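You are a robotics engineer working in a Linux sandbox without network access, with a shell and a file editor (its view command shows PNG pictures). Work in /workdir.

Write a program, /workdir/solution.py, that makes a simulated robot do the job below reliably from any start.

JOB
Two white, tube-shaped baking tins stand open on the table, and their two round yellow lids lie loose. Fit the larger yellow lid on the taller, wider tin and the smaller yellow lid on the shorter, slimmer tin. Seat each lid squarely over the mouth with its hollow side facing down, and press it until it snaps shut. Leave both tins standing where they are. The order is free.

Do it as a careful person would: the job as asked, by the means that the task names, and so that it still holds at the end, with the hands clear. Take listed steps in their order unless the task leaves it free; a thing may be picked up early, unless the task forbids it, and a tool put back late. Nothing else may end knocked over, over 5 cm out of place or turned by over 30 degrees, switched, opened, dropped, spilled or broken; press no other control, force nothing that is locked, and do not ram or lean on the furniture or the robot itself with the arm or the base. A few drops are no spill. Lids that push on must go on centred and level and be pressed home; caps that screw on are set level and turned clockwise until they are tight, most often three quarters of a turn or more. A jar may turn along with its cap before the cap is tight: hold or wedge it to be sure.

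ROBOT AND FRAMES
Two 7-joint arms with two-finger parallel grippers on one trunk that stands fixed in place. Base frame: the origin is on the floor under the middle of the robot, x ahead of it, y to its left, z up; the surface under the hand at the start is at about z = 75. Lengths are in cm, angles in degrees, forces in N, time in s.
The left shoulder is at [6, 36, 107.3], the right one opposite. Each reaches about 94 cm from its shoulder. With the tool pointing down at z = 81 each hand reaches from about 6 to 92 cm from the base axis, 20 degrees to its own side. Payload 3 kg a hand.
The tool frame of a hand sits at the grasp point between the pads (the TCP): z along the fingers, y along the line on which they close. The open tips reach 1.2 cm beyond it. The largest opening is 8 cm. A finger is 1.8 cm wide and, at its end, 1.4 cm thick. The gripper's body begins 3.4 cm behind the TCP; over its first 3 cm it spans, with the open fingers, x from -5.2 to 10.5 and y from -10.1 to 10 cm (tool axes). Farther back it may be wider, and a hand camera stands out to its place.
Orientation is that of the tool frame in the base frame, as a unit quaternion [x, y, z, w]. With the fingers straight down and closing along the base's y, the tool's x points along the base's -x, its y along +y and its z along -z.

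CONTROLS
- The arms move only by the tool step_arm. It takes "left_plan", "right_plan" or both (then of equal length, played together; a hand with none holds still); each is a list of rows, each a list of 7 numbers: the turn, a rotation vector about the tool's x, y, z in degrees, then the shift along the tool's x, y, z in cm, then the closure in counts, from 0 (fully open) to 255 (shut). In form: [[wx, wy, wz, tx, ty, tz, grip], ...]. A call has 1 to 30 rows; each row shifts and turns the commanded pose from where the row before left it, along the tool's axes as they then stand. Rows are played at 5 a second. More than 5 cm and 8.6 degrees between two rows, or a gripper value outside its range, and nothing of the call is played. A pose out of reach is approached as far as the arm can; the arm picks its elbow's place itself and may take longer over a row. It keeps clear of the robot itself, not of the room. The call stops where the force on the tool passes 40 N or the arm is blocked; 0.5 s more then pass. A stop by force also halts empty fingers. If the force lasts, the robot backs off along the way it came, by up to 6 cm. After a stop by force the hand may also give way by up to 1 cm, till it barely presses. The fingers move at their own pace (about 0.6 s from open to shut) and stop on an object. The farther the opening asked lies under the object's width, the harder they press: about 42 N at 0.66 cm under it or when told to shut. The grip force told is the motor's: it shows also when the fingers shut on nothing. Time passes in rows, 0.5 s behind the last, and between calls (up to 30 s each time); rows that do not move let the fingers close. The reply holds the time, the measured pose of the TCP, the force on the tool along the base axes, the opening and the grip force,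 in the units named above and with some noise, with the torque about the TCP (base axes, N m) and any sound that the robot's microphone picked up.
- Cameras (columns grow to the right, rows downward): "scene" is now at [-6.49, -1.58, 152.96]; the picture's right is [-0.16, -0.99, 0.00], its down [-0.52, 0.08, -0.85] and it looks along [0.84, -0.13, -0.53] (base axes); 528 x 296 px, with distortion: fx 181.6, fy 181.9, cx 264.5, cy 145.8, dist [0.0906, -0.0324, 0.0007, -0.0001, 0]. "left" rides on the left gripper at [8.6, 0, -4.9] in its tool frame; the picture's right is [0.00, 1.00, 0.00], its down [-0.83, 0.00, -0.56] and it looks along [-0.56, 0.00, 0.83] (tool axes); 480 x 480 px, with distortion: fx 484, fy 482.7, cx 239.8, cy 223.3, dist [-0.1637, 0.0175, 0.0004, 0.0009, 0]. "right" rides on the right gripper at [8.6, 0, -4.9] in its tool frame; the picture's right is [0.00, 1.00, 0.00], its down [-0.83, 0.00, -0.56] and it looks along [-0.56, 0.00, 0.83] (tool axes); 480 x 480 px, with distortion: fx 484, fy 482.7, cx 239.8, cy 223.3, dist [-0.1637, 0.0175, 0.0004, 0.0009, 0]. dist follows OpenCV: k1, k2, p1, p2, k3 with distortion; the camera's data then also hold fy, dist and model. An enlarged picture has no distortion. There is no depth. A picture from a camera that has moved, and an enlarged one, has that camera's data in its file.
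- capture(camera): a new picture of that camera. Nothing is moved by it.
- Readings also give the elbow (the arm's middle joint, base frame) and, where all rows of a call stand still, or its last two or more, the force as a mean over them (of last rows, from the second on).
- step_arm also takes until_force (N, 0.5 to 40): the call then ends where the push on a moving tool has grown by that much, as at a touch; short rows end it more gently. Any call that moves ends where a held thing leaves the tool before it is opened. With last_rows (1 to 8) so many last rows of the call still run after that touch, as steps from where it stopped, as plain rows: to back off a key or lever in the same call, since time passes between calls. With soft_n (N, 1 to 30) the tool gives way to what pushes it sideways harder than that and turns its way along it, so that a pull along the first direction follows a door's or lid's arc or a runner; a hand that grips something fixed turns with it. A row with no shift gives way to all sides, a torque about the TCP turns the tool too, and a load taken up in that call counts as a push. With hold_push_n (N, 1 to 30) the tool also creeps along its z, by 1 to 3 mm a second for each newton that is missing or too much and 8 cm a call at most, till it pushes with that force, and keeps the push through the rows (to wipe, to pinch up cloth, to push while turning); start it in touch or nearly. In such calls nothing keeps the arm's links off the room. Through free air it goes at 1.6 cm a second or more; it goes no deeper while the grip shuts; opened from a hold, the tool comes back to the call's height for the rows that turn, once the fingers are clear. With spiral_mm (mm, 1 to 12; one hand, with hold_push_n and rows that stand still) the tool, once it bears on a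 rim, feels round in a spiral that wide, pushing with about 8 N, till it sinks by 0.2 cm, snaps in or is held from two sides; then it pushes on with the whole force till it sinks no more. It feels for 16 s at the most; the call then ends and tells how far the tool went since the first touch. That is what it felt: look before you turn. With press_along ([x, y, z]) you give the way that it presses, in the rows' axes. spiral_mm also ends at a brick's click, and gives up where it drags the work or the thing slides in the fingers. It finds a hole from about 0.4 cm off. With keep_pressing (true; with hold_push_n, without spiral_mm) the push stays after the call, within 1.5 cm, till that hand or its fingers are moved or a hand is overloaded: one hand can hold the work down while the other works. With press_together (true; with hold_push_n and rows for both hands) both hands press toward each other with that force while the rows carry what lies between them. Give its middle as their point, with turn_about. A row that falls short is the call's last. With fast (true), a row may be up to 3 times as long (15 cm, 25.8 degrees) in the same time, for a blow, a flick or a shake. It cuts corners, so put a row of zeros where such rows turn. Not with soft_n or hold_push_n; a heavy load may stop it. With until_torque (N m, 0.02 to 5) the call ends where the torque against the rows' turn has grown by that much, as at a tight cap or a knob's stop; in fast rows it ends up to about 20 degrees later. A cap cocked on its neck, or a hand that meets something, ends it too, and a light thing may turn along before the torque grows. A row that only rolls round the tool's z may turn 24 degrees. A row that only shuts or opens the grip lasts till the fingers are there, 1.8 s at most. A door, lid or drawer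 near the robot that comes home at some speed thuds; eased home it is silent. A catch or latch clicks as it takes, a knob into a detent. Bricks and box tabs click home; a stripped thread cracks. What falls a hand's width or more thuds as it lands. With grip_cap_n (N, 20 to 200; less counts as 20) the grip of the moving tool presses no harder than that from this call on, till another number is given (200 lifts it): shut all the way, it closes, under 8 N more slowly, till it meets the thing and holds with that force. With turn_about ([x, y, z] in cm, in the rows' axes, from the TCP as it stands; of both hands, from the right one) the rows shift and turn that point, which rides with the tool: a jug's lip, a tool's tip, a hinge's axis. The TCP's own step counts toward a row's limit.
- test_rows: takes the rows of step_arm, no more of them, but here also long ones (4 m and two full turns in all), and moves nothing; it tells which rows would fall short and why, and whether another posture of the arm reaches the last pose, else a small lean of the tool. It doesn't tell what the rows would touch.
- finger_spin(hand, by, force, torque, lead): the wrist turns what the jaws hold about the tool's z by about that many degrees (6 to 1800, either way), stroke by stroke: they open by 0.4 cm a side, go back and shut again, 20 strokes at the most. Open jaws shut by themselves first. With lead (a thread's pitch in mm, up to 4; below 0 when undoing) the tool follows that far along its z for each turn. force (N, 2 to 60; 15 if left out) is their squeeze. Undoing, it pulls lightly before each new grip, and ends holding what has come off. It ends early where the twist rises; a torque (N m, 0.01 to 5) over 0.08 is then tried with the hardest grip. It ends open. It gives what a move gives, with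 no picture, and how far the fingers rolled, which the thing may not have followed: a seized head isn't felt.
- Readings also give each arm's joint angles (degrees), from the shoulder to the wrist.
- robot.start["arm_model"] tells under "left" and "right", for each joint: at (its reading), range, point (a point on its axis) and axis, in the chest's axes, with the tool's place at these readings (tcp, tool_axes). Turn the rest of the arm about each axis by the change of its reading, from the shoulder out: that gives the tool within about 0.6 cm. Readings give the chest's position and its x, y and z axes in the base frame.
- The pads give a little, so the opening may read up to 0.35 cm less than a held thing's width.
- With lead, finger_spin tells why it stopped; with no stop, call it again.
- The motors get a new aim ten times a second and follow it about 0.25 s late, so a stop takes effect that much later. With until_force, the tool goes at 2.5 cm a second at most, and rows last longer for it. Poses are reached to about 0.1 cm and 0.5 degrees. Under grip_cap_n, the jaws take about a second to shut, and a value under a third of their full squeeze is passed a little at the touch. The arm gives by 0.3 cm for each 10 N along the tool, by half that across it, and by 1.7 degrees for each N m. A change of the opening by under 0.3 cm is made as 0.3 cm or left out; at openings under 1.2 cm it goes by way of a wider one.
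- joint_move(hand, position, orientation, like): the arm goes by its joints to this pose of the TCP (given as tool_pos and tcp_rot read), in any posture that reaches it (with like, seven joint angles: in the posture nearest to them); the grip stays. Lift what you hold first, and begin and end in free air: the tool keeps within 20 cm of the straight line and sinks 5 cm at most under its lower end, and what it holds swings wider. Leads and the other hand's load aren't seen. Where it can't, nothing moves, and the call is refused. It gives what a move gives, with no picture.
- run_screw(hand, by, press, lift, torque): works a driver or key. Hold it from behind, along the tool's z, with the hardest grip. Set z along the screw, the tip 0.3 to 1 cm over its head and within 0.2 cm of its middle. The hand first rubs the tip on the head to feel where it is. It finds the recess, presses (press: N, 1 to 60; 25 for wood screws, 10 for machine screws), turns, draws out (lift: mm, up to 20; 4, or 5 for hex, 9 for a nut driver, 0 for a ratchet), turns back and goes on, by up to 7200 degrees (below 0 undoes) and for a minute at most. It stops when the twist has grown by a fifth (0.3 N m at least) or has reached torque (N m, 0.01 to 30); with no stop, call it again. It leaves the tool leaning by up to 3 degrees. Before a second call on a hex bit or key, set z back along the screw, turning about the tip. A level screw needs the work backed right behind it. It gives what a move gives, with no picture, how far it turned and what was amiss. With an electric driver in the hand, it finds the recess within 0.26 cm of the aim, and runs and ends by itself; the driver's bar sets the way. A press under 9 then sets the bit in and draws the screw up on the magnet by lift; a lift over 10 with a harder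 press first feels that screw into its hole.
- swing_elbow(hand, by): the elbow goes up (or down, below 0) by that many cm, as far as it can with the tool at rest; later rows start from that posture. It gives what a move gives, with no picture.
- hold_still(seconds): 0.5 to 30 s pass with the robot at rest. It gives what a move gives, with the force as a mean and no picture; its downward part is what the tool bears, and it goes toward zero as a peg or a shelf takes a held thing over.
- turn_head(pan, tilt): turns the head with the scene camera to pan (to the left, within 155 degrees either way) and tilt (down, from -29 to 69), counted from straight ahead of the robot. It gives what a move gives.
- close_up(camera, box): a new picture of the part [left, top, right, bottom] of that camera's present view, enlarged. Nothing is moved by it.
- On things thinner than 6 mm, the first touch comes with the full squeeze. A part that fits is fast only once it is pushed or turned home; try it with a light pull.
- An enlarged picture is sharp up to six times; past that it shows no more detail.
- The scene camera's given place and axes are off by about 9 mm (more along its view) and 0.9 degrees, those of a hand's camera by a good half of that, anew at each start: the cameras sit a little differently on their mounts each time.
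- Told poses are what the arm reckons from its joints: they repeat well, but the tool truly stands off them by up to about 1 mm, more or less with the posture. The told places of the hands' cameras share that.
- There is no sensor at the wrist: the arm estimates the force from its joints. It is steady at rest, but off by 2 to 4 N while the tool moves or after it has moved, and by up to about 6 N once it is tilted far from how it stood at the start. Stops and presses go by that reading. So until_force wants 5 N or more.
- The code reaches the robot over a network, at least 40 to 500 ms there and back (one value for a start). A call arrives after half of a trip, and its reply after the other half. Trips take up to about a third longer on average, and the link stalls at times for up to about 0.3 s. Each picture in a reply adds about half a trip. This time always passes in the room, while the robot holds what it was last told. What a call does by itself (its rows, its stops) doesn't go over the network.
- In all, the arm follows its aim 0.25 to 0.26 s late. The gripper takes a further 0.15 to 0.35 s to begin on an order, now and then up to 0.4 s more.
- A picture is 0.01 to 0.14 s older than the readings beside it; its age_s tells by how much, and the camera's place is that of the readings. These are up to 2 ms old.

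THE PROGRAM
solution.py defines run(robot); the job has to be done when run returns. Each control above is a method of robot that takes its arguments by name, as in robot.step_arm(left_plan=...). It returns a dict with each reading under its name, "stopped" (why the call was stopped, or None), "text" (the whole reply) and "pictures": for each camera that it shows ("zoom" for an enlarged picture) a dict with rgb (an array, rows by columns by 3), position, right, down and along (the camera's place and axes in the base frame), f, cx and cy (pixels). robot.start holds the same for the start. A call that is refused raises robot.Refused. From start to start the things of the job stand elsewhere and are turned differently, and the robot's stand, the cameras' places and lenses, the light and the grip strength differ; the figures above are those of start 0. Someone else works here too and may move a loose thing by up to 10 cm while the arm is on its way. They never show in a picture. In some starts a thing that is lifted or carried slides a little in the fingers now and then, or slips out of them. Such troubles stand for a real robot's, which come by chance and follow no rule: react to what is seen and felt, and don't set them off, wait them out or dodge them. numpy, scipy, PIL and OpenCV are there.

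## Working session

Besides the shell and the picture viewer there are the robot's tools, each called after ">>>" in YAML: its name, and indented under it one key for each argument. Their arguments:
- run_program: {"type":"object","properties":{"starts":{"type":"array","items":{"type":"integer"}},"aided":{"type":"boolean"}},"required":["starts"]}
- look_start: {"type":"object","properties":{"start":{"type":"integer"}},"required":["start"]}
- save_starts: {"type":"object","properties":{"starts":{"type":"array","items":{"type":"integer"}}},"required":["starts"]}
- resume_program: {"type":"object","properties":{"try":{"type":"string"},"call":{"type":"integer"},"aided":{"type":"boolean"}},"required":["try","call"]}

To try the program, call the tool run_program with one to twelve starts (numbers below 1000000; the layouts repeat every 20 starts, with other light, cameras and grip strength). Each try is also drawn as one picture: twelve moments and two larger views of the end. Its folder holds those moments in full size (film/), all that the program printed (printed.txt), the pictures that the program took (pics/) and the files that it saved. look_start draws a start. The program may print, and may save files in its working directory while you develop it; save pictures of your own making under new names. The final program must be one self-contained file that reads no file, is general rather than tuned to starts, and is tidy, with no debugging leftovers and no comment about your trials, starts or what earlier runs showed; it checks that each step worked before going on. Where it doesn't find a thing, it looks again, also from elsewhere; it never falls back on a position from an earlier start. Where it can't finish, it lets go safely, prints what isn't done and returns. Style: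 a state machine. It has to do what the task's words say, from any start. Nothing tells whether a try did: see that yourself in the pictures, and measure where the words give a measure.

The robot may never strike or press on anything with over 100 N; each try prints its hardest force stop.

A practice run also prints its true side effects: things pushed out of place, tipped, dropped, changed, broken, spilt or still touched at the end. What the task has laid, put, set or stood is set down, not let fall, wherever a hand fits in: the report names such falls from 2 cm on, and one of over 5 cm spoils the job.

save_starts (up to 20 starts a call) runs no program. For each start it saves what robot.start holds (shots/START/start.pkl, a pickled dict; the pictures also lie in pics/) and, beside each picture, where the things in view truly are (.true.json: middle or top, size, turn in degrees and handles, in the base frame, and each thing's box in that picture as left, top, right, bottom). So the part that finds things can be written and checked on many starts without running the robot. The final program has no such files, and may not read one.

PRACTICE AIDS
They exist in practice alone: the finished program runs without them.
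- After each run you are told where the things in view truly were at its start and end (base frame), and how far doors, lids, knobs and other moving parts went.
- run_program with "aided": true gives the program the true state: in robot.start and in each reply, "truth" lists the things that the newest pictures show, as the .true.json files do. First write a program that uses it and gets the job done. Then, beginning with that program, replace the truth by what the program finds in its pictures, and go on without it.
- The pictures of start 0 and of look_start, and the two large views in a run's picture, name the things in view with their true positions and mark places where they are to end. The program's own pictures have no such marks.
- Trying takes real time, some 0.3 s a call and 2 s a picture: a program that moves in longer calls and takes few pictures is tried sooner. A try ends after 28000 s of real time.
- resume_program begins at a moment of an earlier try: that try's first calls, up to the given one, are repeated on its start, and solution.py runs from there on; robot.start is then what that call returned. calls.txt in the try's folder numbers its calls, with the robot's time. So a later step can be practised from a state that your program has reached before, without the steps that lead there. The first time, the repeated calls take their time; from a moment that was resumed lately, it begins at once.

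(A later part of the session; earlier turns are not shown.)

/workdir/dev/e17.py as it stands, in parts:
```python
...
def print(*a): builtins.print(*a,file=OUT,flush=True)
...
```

```bash
cd /workdir; ls; ls dev; ls runs | head -100; cat dev/lib0.py; cat dev/lib1.py
```

```text
dev
pics
runs
shots
solution.py
start0
e1.py
e10.py
e11.py
e12.py
e13.py
e14.py
e15.py
e16.py
e17.py
e18.py
e2.py
e3.py
e4.py
e5.py
e6.py
e7.py
e8.py
e9.py
kin.py
lib0.py
lib1.py
mont.py
show.sh
002_start0
003_start0
004_start0
005_start0
005_start19
005_start3
005_start5
005_start6
005_start9
006_start0
006_start5
006_start6
006_start9
007_start0
008_start0
008_start5
008_start6
008_start9
009_start0
009_start12
009_start16
009_start19
009_start20
009_start23
009_start25
009_start3
009_start4
009_start5
009_start6
009_start9
010_start16
010_start24
010_start25
010_start26
010_start29
010_start3
010_start4
010_start43
010_start44
010_start5
010_start6
010_start9
011_start0
012_start0
012_start12
013_start40
013_start46
014_start0
014_start12
014_start46
015_start0
015_start46
016_start0
016_start46
017_start0
018_start46
019_start40
020_start6
021_start9
022_start6
023_start9
024_start61
024_start62
024_start63
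024_start64
024_start65
024_start67
024_start70
024_start73
024_start74
024_start77
024_start78
024_start79
025_start6
025_start64
025_start65
025_start77
025_start79
025_start9
import numpy as np, pickle, cv2, time
from scipy.spatial.transform import Rotation as Rot
EZ=np.array([0,0,1.])
def ori(yaw,tilt,far):
    h=np.array([np.cos(np.radians(yaw)),np.sin(np.radians(yaw)),0]);t=np.radians(tilt)
    z=np.sin(t)*h-np.cos(t)*EZ
    x=np.cos(t)*h+np.sin(t)*EZ
    if not far: x=-x
    return np.column_stack([x,np.cross(z,x),z])
class B:
    def __init__(s,robot):
        s.r=robot;s.last=robot.start;s.grip={'left':0,'right':0};s.n=0;s.log=[];s.cmd={h:s.pose(h) for h in('left','right')}
    def pose(s,h):
        return np.array(s.last[h+'_tool_pos']),Rot.from_quat(s.last[h+'_tcp_rot']).as_matrix()
    def call(s,name,**k):
        r=getattr(s.r,name)(**k)
        if 'left_tool_pos' in r: s.last=r
        return r
    def show(s,h,tag=''):
        L=s.last
        print(tag,'t',L['time'],h,L[h+'_tool_pos'],L[h+'_tcp_rot'],'F',L[h+'_force'],'T',L[h+'_wrist_torque'],'w',L[h+'_width'],'g',L[h+'_grip_force'],'q',L[h+'_joint angles'],'stop',L['stopped'],[l for l in L['text'].split('\n') if not l.startswith(('left_','right_','chest','head','time','left joints','right joints','stopped'))])
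    def rows(s,h,p,R,step=4.,turn=8.,grip=None,start=None):
        p0,R0=s.cmd[h]
        if R is None: R=R0
        if grip is not None: s.grip[h]=grip
        w=Rot.from_matrix(R0.T@R).as_rotvec();d=np.array(p)-p0
        n=int(max(1,np.ceil(np.linalg.norm(d)/step),np.ceil(np.degrees(np.linalg.norm(w))/turn)))
        out=[];Rk=R0
        for i in range(n):
            out.append([*map(float,np.degrees(w/n)),*map(float,Rk.T@d/n),s.grip[h]])
            Rk=Rk@Rot.from_rotvec(w/n).as_matrix()
        return out
    def play(s,h,rows,**k):
        for i in range(0,len(rows),30):
            r=s.call('step_arm',**{h+'_plan':rows[i:i+30]},**k)
            if r['stopped']:
                s.cmd[h]=s.pose(h);break
            p,R=s.cmd[h]
            for row in rows[i:i+30]:
                p=p+R@np.array(row[3:6]);R=R@Rot.from_rotvec(row[:3],degrees=True).as_matrix()
            s.cmd[h]=(p,R)
        return r
    def go(s,h,p,R=None,step=4.,turn=8.,grip=None,**k):
        return s.play(h,s.rows(h,p,R,step,turn,grip),**k)
    def roll(s,h,deg):
        n=int(np.ceil(abs(deg)/20))
        return s.play(h,[[0,0,deg/n,0,0,0,s.grip[h]]]*n)
    def setgrip(s,h,g,**k):
        s.grip[h]=g
        return s.play(h,[[0,0,0,0,0,0,g]],**k)
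    def snap(s,cam,tag,box=None):
        r=s.call('capture',camera=cam) if box is None else s.call('close_up',camera=cam,box=box)
        pic=r['pictures'][cam if box is None else 'zoom']
        cv2.imwrite(f'{tag}.png',pic['rgb'][:,:,::-1])
        s.log.append(dict(tag=tag,cam=cam,pic=pic,state={k:v for k,v in s.last.items() if k not in('pictures',)},truth=r.get('truth')))
        return r
    def dump(s): pickle.dump(s.log,open('log.pkl','wb'))
def things(r):
    T=r['truth'];out={}
    if isinstance(T,dict):
        L=[]
        for v in T.values():
            if isinstance(v,list): L+=v
            elif isinstance(v,dict): L+=v.get('things',[])
        T=L
    for t in T:
        if 'size' not in t: continue
        if t['name']=='cocoa tin': out['T']=t
        if 'powder tin' in t['name']: out['t']=t
        if t['name']=='lid' and max(t['size'])>8.3: out['L']=t
        if t['name']=='lid' and 6.6<max(t['size'])<7.1: out['l']=t
    return out

def tr(b,key,tag,cam='scene',box=None,h=None):
    r=b.snap(cam,tag,box);T=things(r)
    for k in key:
        L=T.get(k)
        print('   ',tag,k,L and (L['centre'],L['tilt'],L['foot_top_z'],L['yaw']),'' if not (h and L) else np.round(b.pose(h)[1].T@(L['centre']-b.pose(h)[0]),2))
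    return T
def proj(pic,P):
    d=np.atleast_2d(P)-pic['position'];x=d@pic['right']/(d@pic['along']);y=d@pic['down']/(d@pic['along'])
    if 'dist' in pic:
        k1,k2,p1,p2,k3=pic['dist'];r2=x*x+y*y;g=1+k1*r2+k2*r2*r2+k3*r2**3
        x,y=x*g+2*p1*x*y+p2*(r2+2*x*x),y*g+p1*(r2+2*y*y)+2*p2*x*y
    return np.stack([pic['f']*x+pic['cx'],pic.get('fy',pic['f'])*y+pic['cy']],-1)
SH={'left':np.array([6,36,107.3]),'right':np.array([6,-36,107.3])}
def stretch(h,p,R):
    z=R[:,2];v=p-20.7*z-SH[h];a=v@z
    return np.hypot(a,np.linalg.norm(v-a*z)-8.8)
def dirv(yaw): return np.array([np.cos(np.radians(yaw)),np.sin(np.radians(yaw)),0])
def bearing(h,p): return np.degrees(np.arctan2(p[1]-SH[h][1],p[0]-SH[h][0]))
def box_pts(x,y,z,s=1.2):
    g=np.meshgrid(*[np.linspace(a,b,int(np.ceil((b-a)/s))+1) for a,b in (x,y,z)],indexing='ij')
    P=np.stack(g,-1);m=np.ones(P.shape[:3],bool);m[1:-1,1:-1,1:-1]=False
    return P[m]
HAND=np.vstack([box_pts((-3.2,3.2),(-10.2,10.2),(-10,-3.4)),box_pts((-5.3,5),(-5.5,5.5),(-16,-5.5)),box_pts((3,10.6),(-3,3),(-12,-3.4)),box_pts((-1.1,1.1),(4,6.6),(-3.4,1.2)),box_pts((-1.1,1.1),(-6.6,-4),(-3.4,1.2))])
def clear(p,R,obs):
    W=HAND@R.T+p;m=99
    for c,r,top in obs:
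        m=min(m,np.maximum(np.hypot(*(W[:,:2]-c[:2]).T)-r,W[:,2]-top).min())
    return m
def chk(b,r,tag):
    if r['stopped']: print('STOP',tag,r['stopped'][:110])
    return r
def zoom(b,h,tag,c,rad):
    r=b.snap(h,tag);pic=r['pictures'][h]
    u=proj(pic,c)[0];d=np.linalg.norm(c-pic['position']);s=min(239,rad*pic['f']/d*1.25)
    u=np.clip(u,s,479-s)
    b.snap(h,tag+'z',[float(u[0]-s),float(u[1]-s),float(u[0]+s),float(u[1]+s)])
    return things(r)
def viewpose(c,yaw,tilt,dist,ang=31):
    R=ori(yaw,tilt,False);a=np.radians(ang)
    return c-R@(np.array([8.6,0,-4.9])+dist*np.array([-np.sin(a),0,np.cos(a)])),R
def park(b,h):
    b.go(h,[*b.cmd[h][0][:2],max(100,b.cmd[h][0][2])]);b.go(h,[48,52 if h=='left' else -52,110],ori(0,0,False))
def see(b,h): return things(b.call('capture',camera=h))
def path(b,h,pts,**k):
    rows=[];save=b.cmd[h]
    for p,R,st in pts:
        rows+=b.rows(h,p,R,step=st,turn=3.);b.cmd[h]=(np.array(p),R)
    b.cmd[h]=save
    return b.play(h,rows,**k)
LAY=[[[78.7, -5.6, 81.3], [68.4, -22.2, 80.0], [65.0, 16.0, 75.9], [63.0, -12.0, 75.9]], [[57.8, 6.9, 81.3], [54.6, -26.5, 80.0], [60.0, 21.0, 75.9], [58.0, -7.0, 75.9]], [[64.1, 14.0, 81.3], [64.3, -24.7, 80.0], [70.0, 26.0, 75.9], [68.0, -2.0, 75.9]], [[80.3, -5.7, 81.3], [72.9, -43.1, 80.0], [65.0, 16.0, 75.9], [63.0, -12.0, 75.9]], [[66.8, 7.4, 81.3], [48.5, -32.8, 80.0], [45.0, 31.0, 75.9], [43.0, 3.0, 75.9]], [[88.0, 11.2, 81.3], [63.4, -22.9, 80.0], [65.0, 26.0, 75.9], [63.0, -2.0, 75.9]], [[86.7, 5.7, 81.3], [66.6, -21.2, 80.0], [65.0, 21.0, 75.9], [63.0, -7.0, 75.9]], [[66.5, -0.5, 81.3], [65.1, -35.7, 80.0], [65.0, 16.0, 75.9], [63.0, -12.0, 75.9]], [[63.9, -2.2, 81.3], [61.9, -28.3, 80.0], [65.0, 16.0, 75.9], [63.0, -12.0, 75.9]], [[82.9, 1.6, 81.3], [56.5, -30.5, 80.0], [65.0, 21.0,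 75.9], [63.0, -7.0, 75.9]], [[67.8, 10.8, 81.3], [79.1, -11.5, 80.0], [70.0, 26.0, 75.9], [68.0, -2.0, 75.9]], [[61.4, 12.6, 81.3], [59.5, -15.7, 80.0], [65.0, 26.0, 75.9], [63.0, -2.0, 75.9]], [[75.7, 9.0, 81.3], [55.4, -25.2, 80.0], [65.0, 26.0, 75.9], [63.0, -2.0, 75.9]], [[69.2, 31.1, 81.3], [67.2, -40.8, 80.0], [65.0, 21.0, 75.9], [63.0, -7.0, 75.9]], [[76.1, 9.0, 81.3], [77.0, -1.2, 80.0], [65.0, 21.0, 75.9], [63.0, -7.0, 75.9]], [[56.2, 4.9, 81.3], [52.9, -22.6, 80.0], [60.0, 21.0, 75.9], [58.0, -7.0, 75.9]], [[78.8, 8.8, 81.3], [73.7, -30.7, 80.0], [70.0, 21.0, 75.9], [68.0, -7.0, 75.9]], [[55.8, 7.6, 81.3], [71.3, -20.2, 80.0], [65.0, 26.0, 75.9], [63.0, -2.0, 75.9]], [[55.4, 9.9, 81.3], [68.9, -24.0, 80.0], [60.0, 26.0, 75.9], [58.0, -2.0, 75.9]], [[84.4, -5.8, 81.3], [67.1, -31.8, 80.0], [60.0, 16.0, 75.9], [58.0, -12.0, 75.9]]]
def survey(b):
    T=things(b.call('capture',camera='scene'));k='T' if 'T' in T else 't'
    L=min(LAY,key=lambda l:np.abs(np.array(l['Tt'.index(k)])-T[k]['centre']).sum())
    return {k:dict(centre=c,tilt=0) for k,c in zip('TtLl',L)}
```

```bash
cd /workdir; cat dev/e18.py; echo ------; cat dev/e16.py; cat dev/show.sh; cat dev/mont.py
```

```text
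import builtins
OUT=open('out.txt','w')
def print(*a): builtins.print(*a,file=OUT,flush=True)
def run(robot):
    b=B(robot)
    try: main(robot,b)
    except Exception as e: print('EXC',repr(e))
    b.dump()
def f(S,k): return S.get(k) and (S[k]['centre'],S[k]['tilt'])
def main(robot,b):
    for h in SH: park(b,h)
    b.call('turn_head',pan=0,tilt=45);T=survey(b)
    lk,tk,rt,top,rl='L','T',3.9,87.6,4.3
    tc=np.r_[T[tk]['centre'][:2],top];lc=np.array(T[lk]['centre'])
    h=min(SH,key=lambda h:max(np.linalg.norm((p-SH[h])[:2]) for p in (tc,lc)))
    obs=[(np.array(T['T']['centre']),4.3,88.2),(np.array(T['t']['centre']),3.4,85.6)]
    for att in range(8):
        lc=np.array(T[lk]['centre']);tc=np.r_[T[tk]['centre'][:2],top];yaw=bearing(h,tc);D=dirv(yaw)
        if T[lk]['tilt']>5: print('not flat',T[lk]['centre'],T[lk]['tilt']);return
        ys=sorted(np.arange(-120,121,7),key=lambda y:abs(y-bearing(h,lc)))
        gy=next(y for y in ys if min(clear(np.r_[lc[:2],77.7]-a*dirv(y),ori(y,0,False),obs) for a in (1.2,3))>.7)
        R=ori(gy,0,False);d=dirv(gy)
        b.go(h,[*b.cmd[h][0][:2],98]);b.go(h,np.r_[lc[:2],95]-1.4*d,R);T.update(things(b.snap(h,f'lid{att}')))
        if np.abs(np.array(T[lk]['centre'])-lc).max()>.3: print('MOVED',f(T,lk));continue
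        p=np.r_[lc[:2],78]-1.4*d
        b.go(h,p+[0,0,.8],R,grip=90);r=b.go(h,p-[0,0,.8],R,step=.2,until_force=5);z0=b.pose(h)[0][2]
        print('touch %.2f'%z0,bool(r['stopped']),r[h+'_force'][2],end=' ') if 0 else None
        b.go(h,np.r_[p[:2],z0+.6],R);b.go(h,np.r_[p[:2],z0+.6]-1.3*d,R,grip=0)
        q=np.r_[p[:2],z0-.15];b.go(h,q-1.3*d,R,step=.4);ez=b.pose(h)[0][2]-q[2];q[2]-=ez*.7
        b.go(h,q+.25*d,R,step=.3);z1=b.pose(h)[0][2];L1=see(b,h)[lk]
        b.go(h,q+.25*d-[0,0,.35],R);z2=b.pose(h)[0][2]
        b.setgrip(h,16);r=b.setgrip(h,16);L2=things(b.snap(h,f'grip{att}'))[lk];pp=b.pose(h)[0]
        print('touch %.2f ez %.2f push %.2f rest %.2f ahead %.2f %.2f'%(z0,ez,z1-z0,z2-z0,(L1['centre']-pp)@d,(L2['centre']-pp)@d),r[h+'_width'],r[h+'_grip_force'],r[h+'_force'][2])
        if r[h+'_grip_force']<5: b.setgrip(h,0);b.go(h,p+[0,0,15]);T.update(see(b,h));continue
        off=R.T@(L2['centre']-pp);N=off+R.T@(-rt*d-.9*EZ)
        for tilt in range(0,23,1):
            R2=ori(yaw,tilt,False);goal=tc-(rt+.05*(tilt>3))*D-R2@N
            if stretch(h,goal,R2)<71: break
        r=chk(b,b.go(h,[pp[0],pp[1],goal[2]+3],R),'lift')
        if not r['stopped']: r=chk(b,b.go(h,goal+[0,0,3],R2),'carry')
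        if not r['stopped']:
            S=things(b.snap(h,f'held{att}'));print('held tilt',tilt,f(S,lk),r[h+'_width'],r[h+'_grip_force'])
            r=chk(b,b.go(h,goal+[0,0,.5],R2,step=2),'near')
        if not r['stopped']:
            r=chk(b,b.go(h,goal-[0,0,.4]-(b.pose(h)[0]-b.cmd[h][0])*[1,1,0],R2,step=.3,until_force=6),'seat')
        b.setgrip(h,0);b.go(h,[*b.cmd[h][0][:2],103]);S=things(b.snap(h,f'on{att}'));T.update(S);print(' ->',f(S,lk),f(S,tk))
        if lk not in S:
            b.go(h,[tc[0]-18,tc[1]+5,116],ori(0,0,False));S=things(b.snap(h,f'search{att}'));T.update(S);print(' search',f(S,lk))
            if lk not in S: return
        if S[lk]['centre'][2]>80: break
    else: return
    for it in range(4):
        if S[lk]['tilt']<6: break
        over,rise=[(.25,1.),(.25,0),(.4,1.4),(.4,.5)][it]
        tc=np.r_[S[tk]['centre'][:2],top];lc=np.array(S[lk]['centre']);a=np.radians(S[lk]['tilt'])
        u=(lc-tc)*[1,1,0];u/=np.linalg.norm(u)
        n=np.sin(a)*u+np.cos(a)*EZ;e=np.cos(a)*u-np.sin(a)*EZ
        C=lc+rl*e+.6*n
        uy=np.degrees(np.arctan2(u[1],u[0]));y2=yaw+(uy-yaw+45)%90-45
        half=.9 if abs(dirv(y2)@u)>.7 else 1.4
        for tilt in range(0,40,2):
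            R=ori(y2,tilt,False)
            if stretch(h,C+u*2.5,R)<70.8 and stretch(h,C+u*.5,R)<70.8: break
        p=C+u*(half+.6);p[2]=C[2]-1.3+1.2
        b.go(h,[*p[:2],top+6],R,grip=255);chk(b,b.go(h,p,R,step=.5,until_force=8),'down')
        q=tc+u*(rl+half-over);q[2]=p[2]+rise
        r=chk(b,path(b,h,[(p-u*.7,R,.3),(q,R,.15)],until_force=8),'nudge')
        b.go(h,q+u*1.,R,step=.3);b.go(h,[*q[:2],top+6],R,grip=0)
        b.go(h,*viewpose(tc,yaw,12,24));S=things(b.snap(h,f'nudge{it}'));print(' nudge',tilt,round(uy-yaw),f(S,lk),f(S,tk))
------
def run(robot):
    b=B(robot)
    h='left' if abs(robot.start['left_tool_pos'][1])<34 and robot.start['left_width']<7.9 or robot.start['right_width']>7.9 and robot.start['right_tool_pos'][2]>100 else 'right'
    sg=1 if h=='left' else -1
    b.setgrip(h,0);park(b,'right' if h=='left' else 'left')
    b.go(h,[63,18 if sg>0 else -12,104],ori(0,0,False));S=things(b.snap(h,'f0'));print(h,{k:(v['centre'],v['tilt']) for k,v in S.items()})
    lk=next(k for k in 'Ll' if k in S and S[k]['tilt']>90);rl=4.3 if lk=='L' else 3.4
    spot=np.array([64,30. if sg>0 else -9,75])
    for it in range(2):
        lc=np.array(S[lk]['centre']);yaw=sg*45;t0=22
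        b.go(h,*viewpose(lc,yaw,0,24));things(b.snap(h,f'f1{it}'))
        R=ori(yaw,t0,False);t=np.radians(t0);s=dirv(yaw+90*sg)
        tip=lc+s*(rl-.15);tip[2]=75.55
        p=tip-R@[.85,0,1.15];p[:2]=(tip-R@[0,0,.7])[:2]
        b.go(h,p+[0,0,4],R,grip=185);chk(b,b.go(h,p,R,step=.5,until_force=8),'down')
        r=b.setgrip(h,255,grip_cap_n=40);r=b.setgrip(h,255);S=things(b.snap(h,f'f2{it}'));print('pinch',r[h+'_width'],r[h+'_grip_force'],S.get(lk) and (S[lk]['centre'],S[lk]['tilt']))
        off=R.T@(lc-b.pose(h)[0])
        chk(b,b.go(h,p+[0,0,6],R),'lift')
        yaw=100 if sg>0 else -60;R1=ori(yaw,t0,False);R2=ori(yaw,t0-91,False)
        chk(b,b.go(h,spot+[0,0,9]-R1@off,R1),'carry')
        chk(b,b.go(h,spot+[0,0,rl+2]-R2@off,R2),'turn');S=things(b.snap(h,f'f3{it}'));print('turned',S.get(lk) and (S[lk]['centre'],S[lk]['tilt']),b.last[h+'_joint angles'])
        r=chk(b,b.go(h,spot+[0,0,rl-.15]-R2@off,R2,step=.2,until_force=6),'set');S=see(b,h);print('set',S.get(lk) and (S[lk]['centre'],S[lk]['tilt']),r[h+'_force'])
        b.setgrip(h,185);b.setgrip(h,185);S=see(b,h);print('open',S.get(lk) and (S[lk]['centre'],S[lk]['tilt']))
        b.go(h,b.cmd[h][0]-R2[:,2]*3.5,R2,step=1);b.go(h,b.cmd[h][0]+[0,0,10],R2)
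        R3=ori(yaw,0,False);d=dirv(yaw)
        b.go(h,spot+[0,0,2*rl+6]-3.5*d,R3,grip=255);S=things(b.snap(h,f'f4{it}'));print('stand',S.get(lk) and (S[lk]['centre'],S[lk]['tilt']))
        b.go(h,spot+[0,0,2*rl-.3]-3.5*d,R3,step=2);b.go(h,spot+[0,0,2*rl-.3]+1.5*d,R3,step=.7)
        b.go(h,spot+[0,0,20],ori(yaw,0,False),grip=0);S=things(b.snap(h,f'f5{it}'));print('end',S.get(lk) and (S[lk]['centre'],S[lk]['tilt']))
        if lk not in S or S[lk]['tilt']<10: break
    b.dump()
for d in /workdir/runs/$1_*; do echo "== $(basename $d)"; sed -e 's/the force on the tool changed by as much as was asked; the.*/force/' -e 's/stopped in row//' -e 's/; the commanded.*//' -e 's/the held thing left the tool/LOST/' $d/out.txt | cut -c1-${2:-130}; done
import sys,cv2,numpy as np
# mont.py out cols size files...
out,cols,sz=sys.argv[1],int(sys.argv[2]),int(sys.argv[3]);fs=sys.argv[4:]
ims=[]
for f in fs:
    a=cv2.imread(f)
    if a is None: a=np.zeros((sz,sz,3),np.uint8)
    k=sz/max(a.shape[:2]);a=cv2.resize(a,None,fx=k,fy=k,interpolation=cv2.INTER_AREA if k<1 else cv2.INTER_CUBIC)
    c=np.zeros((sz,sz,3),np.uint8);c[:a.shape[0],:a.shape[1]]=a[:sz,:sz]
    t='/'.join(f.split('/')[-2:])[-34:]
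    cv2.putText(c,t,(3,14),0,.45,(0,0,0),3);cv2.putText(c,t,(3,14),0,.45,(255,255,255),1);ims.append(c)
while len(ims)%cols: ims.append(np.zeros_like(ims[0]))
cv2.imwrite(out,np.vstack([np.hstack(ims[i:i+cols]) for i in range(0,len(ims),cols)]))
```

```bash
cd /workdir; cat dev/e17.py; ls runs/024_start61; python3 -c "
import pickle
L=pickle.load(open('runs/024_start61/log.pkl','rb'))
for e in L: print(e['tag'],e['cam'],e['pic']['rgb'].shape,[k for k in e['pic']],bool(e['truth']))
print(L[0]['state'].keys())
" | head -12
```

```text
import builtins
OUT=open('out.txt','w')
def print(*a): builtins.print(*a,file=OUT,flush=True)
def run(robot):
    b=B(robot)
    try: main(robot,b)
    except Exception as e: print('EXC',repr(e))
    b.dump()
def main(robot,b):
    for h in SH: park(b,h)
    b.call('turn_head',pan=0,tilt=45)
    T=things(b.snap('scene','scene'));pic=b.log[-1]['pic']
    u=proj(pic,[62,-3,78])[0]
    b.snap('scene','scenez',[float(u[0]-132),float(u[1]-74),float(u[0]+132),float(u[1]+74)])
    T=survey(b)
    for i,(x,y) in enumerate([(70,22),(70,-22)]):
        v=proj(pic,[x,y,78])[0];b.snap('scene',f'scenez{i}',[float(v[0]-66),float(v[1]-37),float(v[0]+66),float(v[1]+37)])
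    for lk,tk,rt,top,rl in (('L','T',3.9,87.6,4.3),('l','t',3.0,85.,3.4)):
        if lk not in T: print('unseen',lk);continue
        tc=np.r_[T[tk]['centre'][:2],top];lc=np.array(T[lk]['centre'])
        h=min(SH,key=lambda h:max(np.linalg.norm((p-SH[h])[:2]) for p in (tc,lc)))
        yaw=bearing(h,tc)
        for k,(dy,tilt,dist) in enumerate([(0,10,30),(50,0,21),(-50,0,21),(0,20,17)]):
            for tilt in range(tilt,40,4):
                p,R=viewpose(tc,yaw+dy,tilt,dist,31 if dist>20 else 38)
                if stretch(h,p,R)<70.5: break
            if k==0: b.go(h,[tc[0]-15,(tc[1]+lc[1])/2,112],ori(0,0,False));b.snap(h,tk+'high');b.go(h,[*p[:2],106],R)
            chk(b,b.go(h,p,R),'view');T.update(zoom(b,h,f'{tk}tin{k}',tc,rt))
        obs=[(np.array(T['T']['centre']),4.3,88.2),(np.array(T['t']['centre']),3.4,85.6)]
        for att in range(3):
            lc=np.array(T[lk]['centre']);tc=np.r_[T[tk]['centre'][:2],top]
            for tilt in range(0,23,2):
                t=np.radians(tilt);lead=1.2*np.sin(t)+.9*np.cos(t);ahead=lead+1.5 if lk=='L' else 0
                if stretch(h,tc-ahead*dirv(yaw)+[0,0,1],ori(yaw,tilt,False))<70.3 and stretch(h,lc+[0,0,.5],ori(bearing(h,lc),tilt,False))<70.3: break
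            z=75+1.2*np.cos(t)+.9*np.sin(t)+.25
            ys=sorted(np.arange(-90,91,22.5),key=lambda y:abs(y-bearing(h,lc)))
            gy=next(y for y in ys if min(clear(np.r_[lc[:2],z]-a*dirv(y),ori(y,tilt,False),obs) for a in (ahead,ahead+(lk=='L')))>1)
            R=ori(gy,tilt,False);d=dirv(gy)
            b.go(h,[*b.cmd[h][0][:2],98])
            p=np.r_[lc[:2],95]-ahead*d;chk(b,b.go(h,p,R),'over')
            T.update(zoom(b,h,f'{tk}lid{att}a',lc,rl))
            if np.abs(np.array(T[lk]['centre'])-lc).max()>.3: print('MOVED',lc,T[lk]);continue
            p=np.r_[lc[:2],z]-(ahead+.8*(lk=='L'))*d
            chk(b,b.go(h,p+[0,0,5],R),'down');T.update(zoom(b,h,f'{tk}lid{att}b',lc,rl))
            if np.abs(np.array(T[lk]['centre'])-lc).max()>.3: print('MOVED2',lc,T[lk]);continue
            chk(b,b.go(h,p,R,step=.5,until_force=8),'down2')
            if lk=='L': p=p+1.1*d;chk(b,b.go(h,p,R,step=.3),'push')
            r=b.setgrip(h,18 if lk=='L' else 60,grip_cap_n=200)
            b.snap(h,f'{tk}grip{att}')
            if r[h+'_grip_force']<5: r=b.setgrip(h,b.grip[h])
            if r[h+'_grip_force']<5: print('no grip',r[h+'_width']);b.setgrip(h,0);b.go(h,p+[0,0,15]);T.update(things(b.call('capture',camera=h)));continue
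            L=things(b.log[-1]).get(lk);off=R.T@(L['centre']-b.pose(h)[0])
            R2=ori(yaw,tilt,False);goal=tc+[0,0,.9]-R2@off
            r=chk(b,b.go(h,[p[0],p[1],max(goal[2]+4.5,92)],R),'lift')
            if not r['stopped']: r=chk(b,b.go(h,goal+[0,0,4.5],R2),'carry')
            if r['stopped']:
                b.setgrip(h,0);b.go(h,[*b.cmd[h][0][:2],105]);T.update(things(b.snap(h,f'{tk}lost{att}')));park(b,h);b.snap('scene',f'{tk}losts{att}',[float(u[0]-132),float(u[1]-74),float(u[0]+132),float(u[1]+74)]);print(T[lk])
                if T[lk]['tilt']>5: break
                continue
            S=things(b.snap(h,f'{tk}held{att}'))
            if lk in S and tk in S:
                e=np.r_[np.array(S[tk]['centre'])[:2]-np.array(S[lk]['centre'])[:2],0];print(tk,h,'tilt',tilt,'err',np.round(e,2),S[lk]['tilt'],r[h+'_width'],r[h+'_grip_force'])
                goal=goal+e+(b.pose(h)[0]-b.cmd[h][0])*[1,1,0]
            r=chk(b,b.go(h,goal+[0,0,.8],R2,step=2),'near');print(' track',np.round(b.pose(h)[0]-b.cmd[h][0],2));b.snap(h,f'{tk}near{att}')
            r=chk(b,b.go(h,goal-[0,0,.4]-(b.pose(h)[0]-b.cmd[h][0])*[1,1,0],R2,step=.3,until_force=6),'seat');print(' track',np.round(b.pose(h)[0]-b.cmd[h][0],2),r[h+'_force'])
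            b.setgrip(h,0);p=b.cmd[h][0]-.5*dirv(yaw)*(lk=='L');b.go(h,p);b.go(h,p+[0,0,8],R2)
            S=zoom(b,h,f'{tk}on{att}',tc,rl);print(' on',S.get(lk) and (S[lk]['centre'],S[lk]['tilt']),S.get(tk) and S[tk]['centre'])
            if lk not in S or S[lk]['tilt']>5: break
            for tilt in range(0,45,2):
                R3=ori(yaw,tilt,False);t=np.radians(tilt)
                q=tc+[0,0,.5]-R3@np.array([.85*(tilt>0),0,1.15])
                if stretch(h,q,R3)<70.5: break
            b.go(h,q+[0,0,5],R3,grip=255);b.go(h,q+[0,0,.8],R3,step=2)
            r=b.go(h,q-[0,0,1.6],R3,step=.1,until_force=30)
            print(' press tilt',tilt,np.round(b.pose(h)[0]-q,2),r[h+'_force'],(r['stopped'] or '')[:90],[l for l in r['text'].split('\n') if 'heard' in l])
            b.go(h,q+[0,0,8],R3);b.setgrip(h,0);S=zoom(b,h,f'{tk}end{att}',tc,rl);print(' end',S.get(lk) and (S[lk]['centre'],S[lk]['tilt']))
            break
        park(b,h)
    b.snap('scene','sceneend',[float(u[0]-132),float(u[1]-74),float(u[0]+132),float(u[1]+74)])
    b.dump()
Tend1.png
Tend1z.png
Tgrip0.png
Tgrip1.png
Theld1.png
Thigh.png
Tlid0a.png
Tlid0az.png
Tlid0b.png
Tlid0bz.png
Tlid1a.png
Tlid1az.png
Tlid1b.png
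Tlid1bz.png
Tlost0.png
Tlosts0.png
Tnear1.png
Ton1.png
Ton1z.png
Ttin0.png
Ttin0z.png
Ttin1.png
Ttin1z.png
Ttin2.png
Ttin2z.png
Ttin3.png
Ttin3z.png
calls.txt
film
film.png
log.pkl
out.txt
pics
printed.txt
scene.png
sceneend.png
scenez.png
scenez0.png
scenez1.png
solution.py
tgrip0.png
tgrip1.png
theld1.png
thigh.png
tlid0a.png
tlid0az.png
tlid0b.png
tlid0bz.png
tlid1a.png
tlid1az.png
tlid1b.png
tlid1bz.png
tlost0.png
tlosts0.png
tnear1.png
ton1.png
ton1z.png
ttin0.png
ttin0z.png
ttin1.png
ttin1z.png
ttin2.png
ttin2z.png
ttin3.png
ttin3z.png
scene scene (296, 528, 3) ['position', 'right', 'down', 'along', 'f', 'cx', 'cy', 'fy', 'dist', 'model', 'age_s', 'rgb'] True
scenez scene (296, 528, 3) ['position', 'right', 'down', 'along', 'f', 'cx', 'cy', 'age_s', 'rgb'] True
scenez0 scene (296, 528, 3) ['position', 'right', 'down', 'along', 'f', 'cx', 'cy', 'age_s', 'rgb'] True
scenez1 scene (296, 528, 3) ['position', 'right', 'down', 'along', 'f', 'cx', 'cy', 'age_s', 'rgb'] True
Thigh left (480, 480, 3) ['position', 'right', 'down', 'along', 'f', 'cx', 'cy', 'fy', 'dist', 'model', 'age_s', 'rgb'] True
Ttin0 left (480, 480, 3) ['position', 'right', 'down', 'along', 'f', 'cx', 'cy', 'fy', 'dist', 'model', 'age_s', 'rgb'] True
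Ttin0z left (480, 480, 3) ['position', 'right', 'down', 'along', 'f', 'cx', 'cy', 'age_s', 'rgb'] True
Ttin1 left (480, 480, 3) ['position', 'right', 'down', 'along', 'f', 'cx', 'cy', 'fy', 'dist', 'model', 'age_s', 'rgb'] True
Ttin1z left (480, 480, 3) ['position', 'right', 'down', 'along', 'f', 'cx', 'cy', 'age_s', 'rgb'] True
Ttin2 left (480, 480, 3) ['position', 'right', 'down', 'along', 'f', 'cx', 'cy', 'fy', 'dist', 'model', 'age_s', 'rgb'] True
Ttin2z left (480, 480, 3) ['position', 'right', 'down', 'along', 'f', 'cx', 'cy', 'age_s', 'rgb'] True
Ttin3 left (480, 480, 3) ['position', 'right', 'down', 'along', 'f', 'cx', 'cy', 'fy', 'dist', 'model', 'age_s', 'rgb'] True
```

```bash
cd /workdir; python3 dev/mont.py /tmp/m.png 3 528 runs/024_start{61,62,63,64,65,67}/scenez.png; python3 -c "
import cv2,numpy as np
ims=[cv2.imread(f'runs/024_start{s}/scenez.png') for s in (61,62,63,64,65,67,70,73,74,77,78,79)]
cv2.imwrite('/tmp/m.png',np.vstack([np.hstack(ims[i:i+3]) for i in range(0,12,3)]))"
```

```text
(no output)
```

View /tmp/m.png

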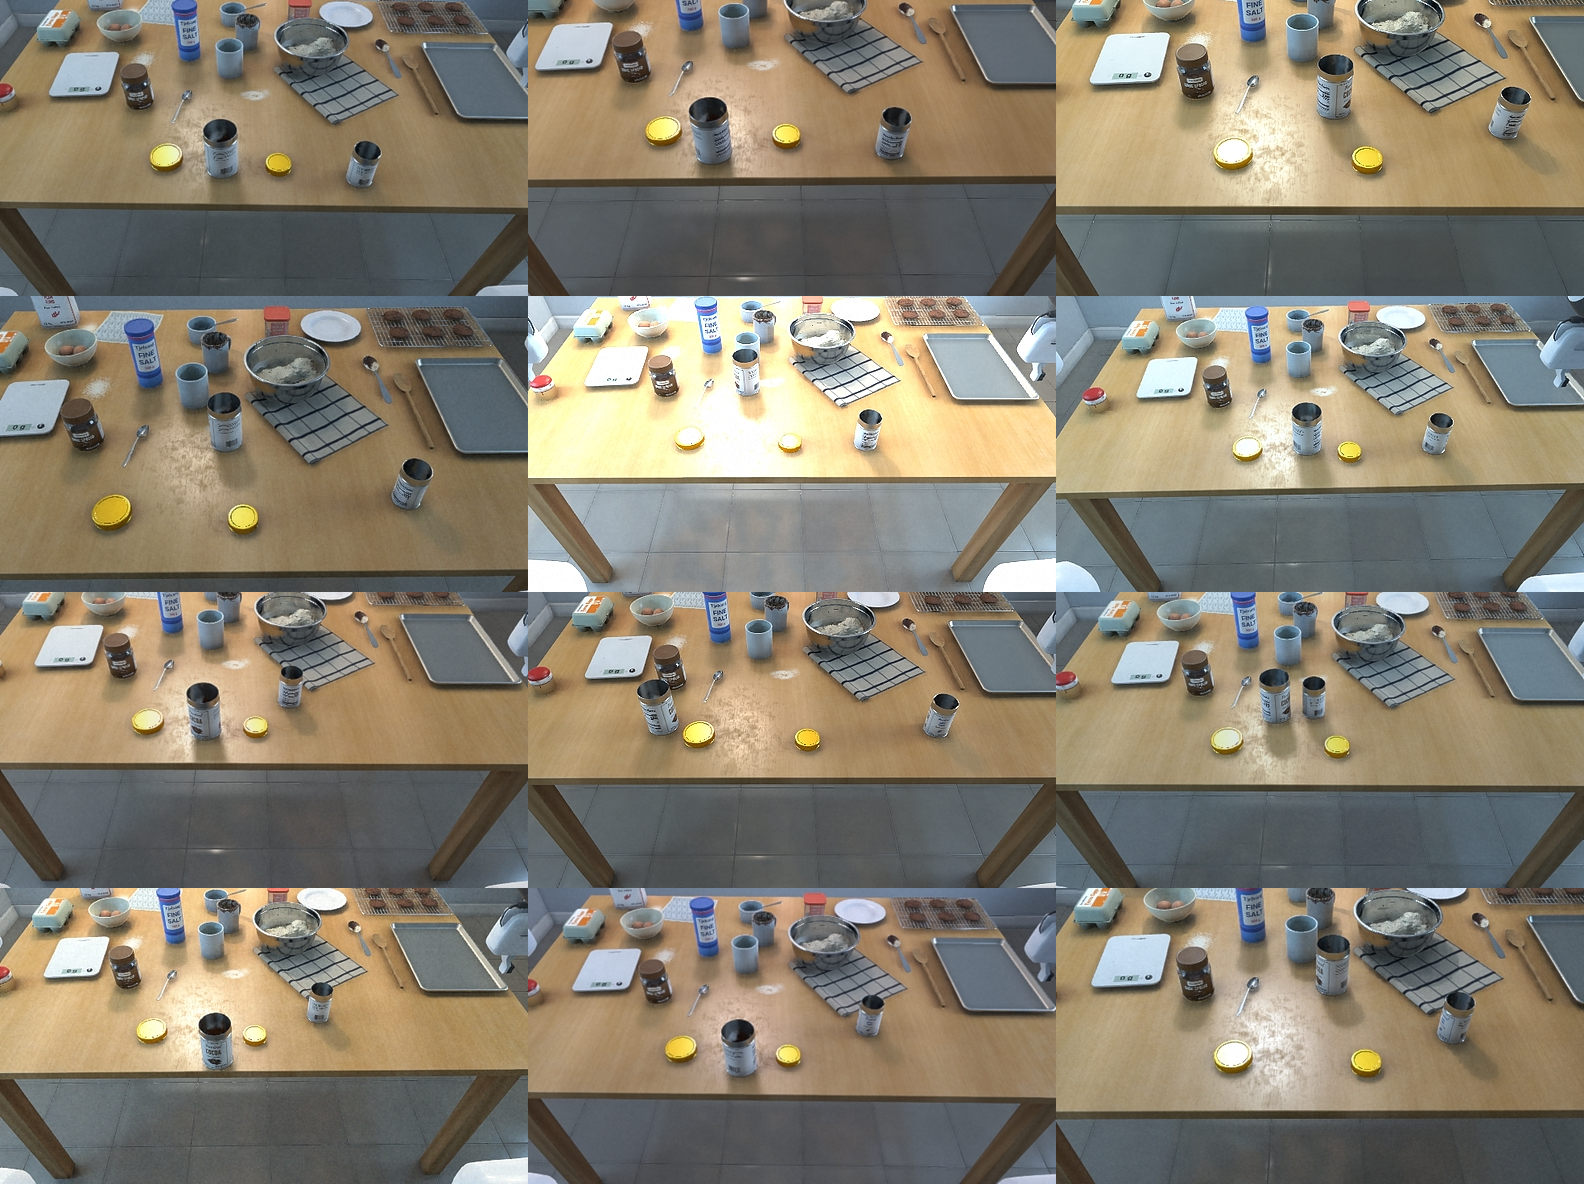

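```bash
cd /workdir; python3 dev/mont.py /tmp/m.png 5 330 runs/024_start{61,64,65,74}/{Thigh,Ttin0,Ttin3,ttin1,Tlid0a}.png
```

```text
(no output)
```

View /tmp/m.png

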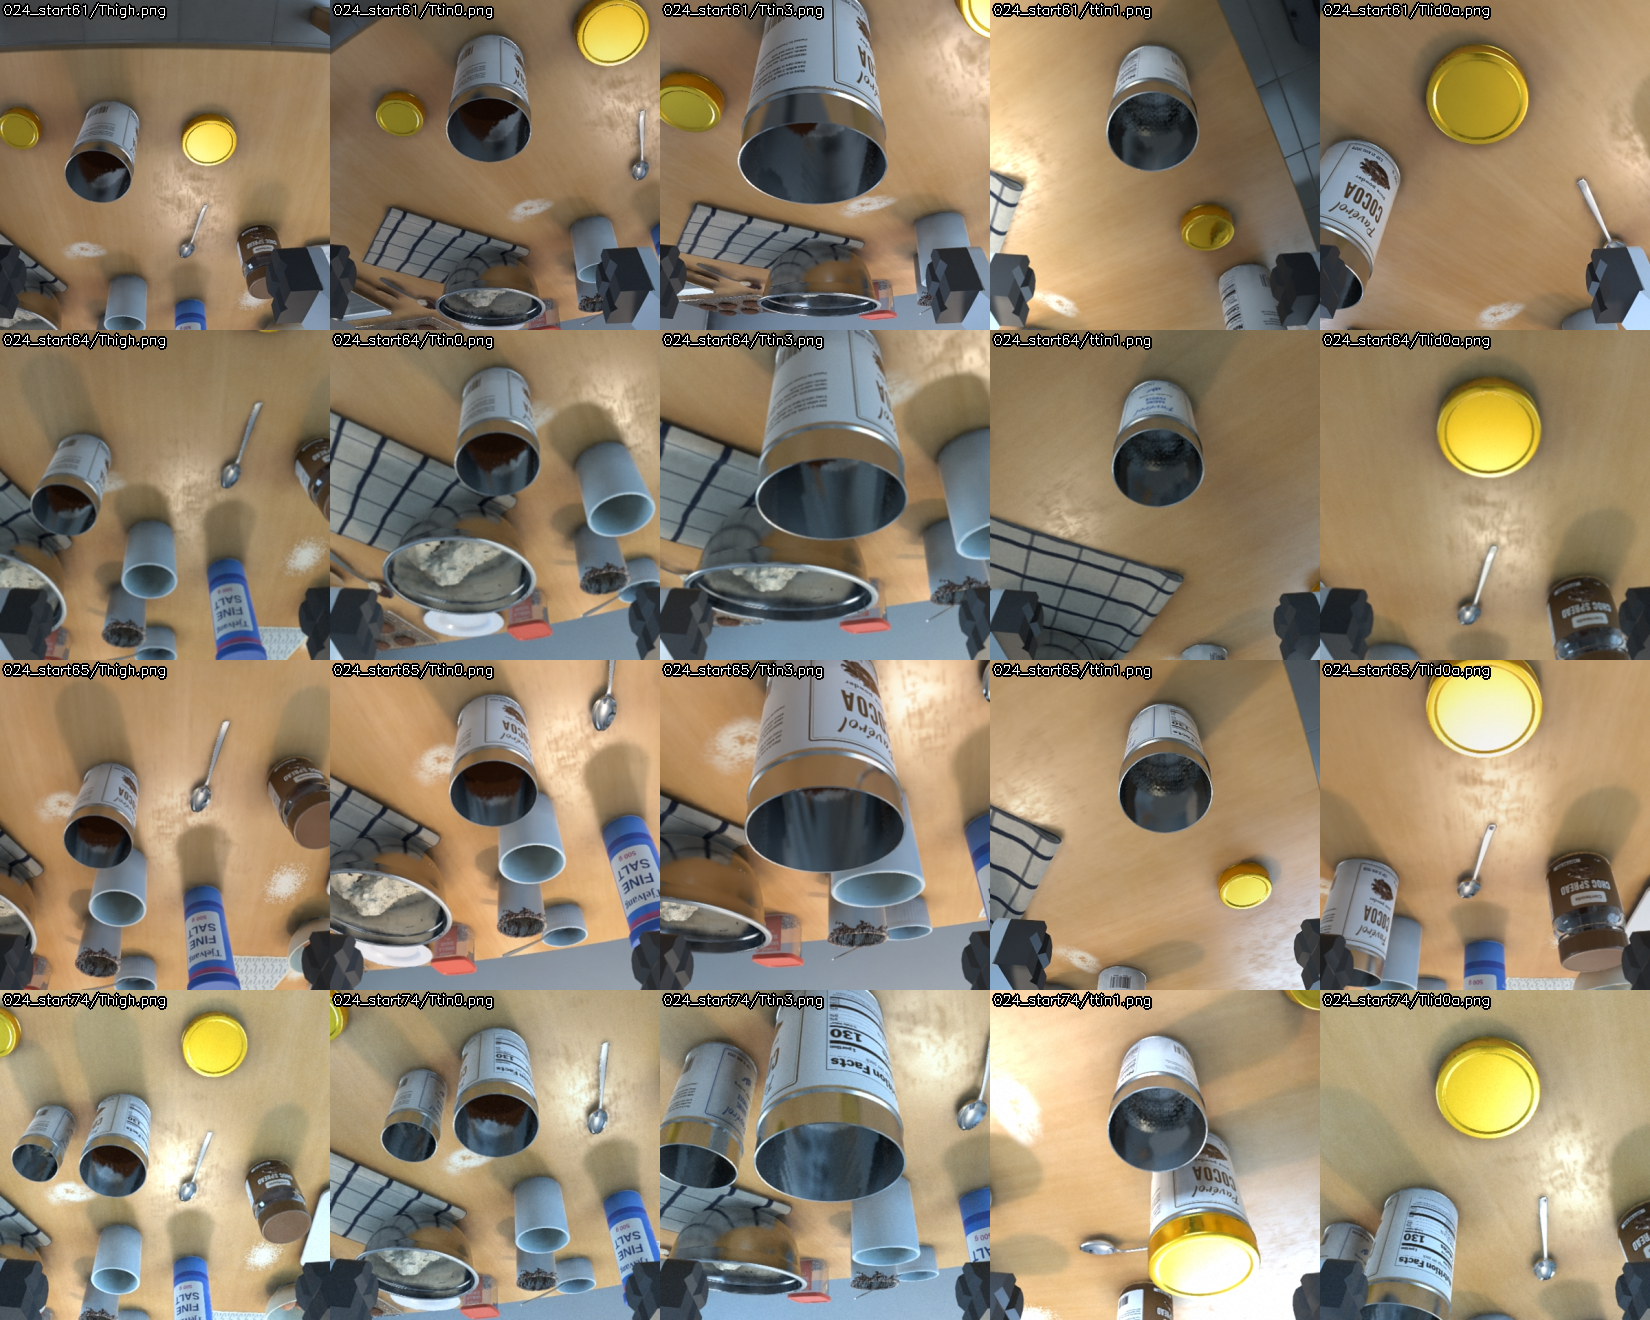

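```bash
cd /workdir; ls runs/025_start*/held*.png; python3 dev/mont.py /tmp/m.png 4 400 $(ls runs/025_start*/held*.png | head -6) $(ls runs/024_start{61,62,63,64,65,74}/theld*.png | head -6)
```

```text
runs/025_start6/held0.png
runs/025_start64/held0.png
runs/025_start65/held0.png
runs/025_start77/held0.png
runs/025_start79/held0.png
runs/025_start9/held0.png
```

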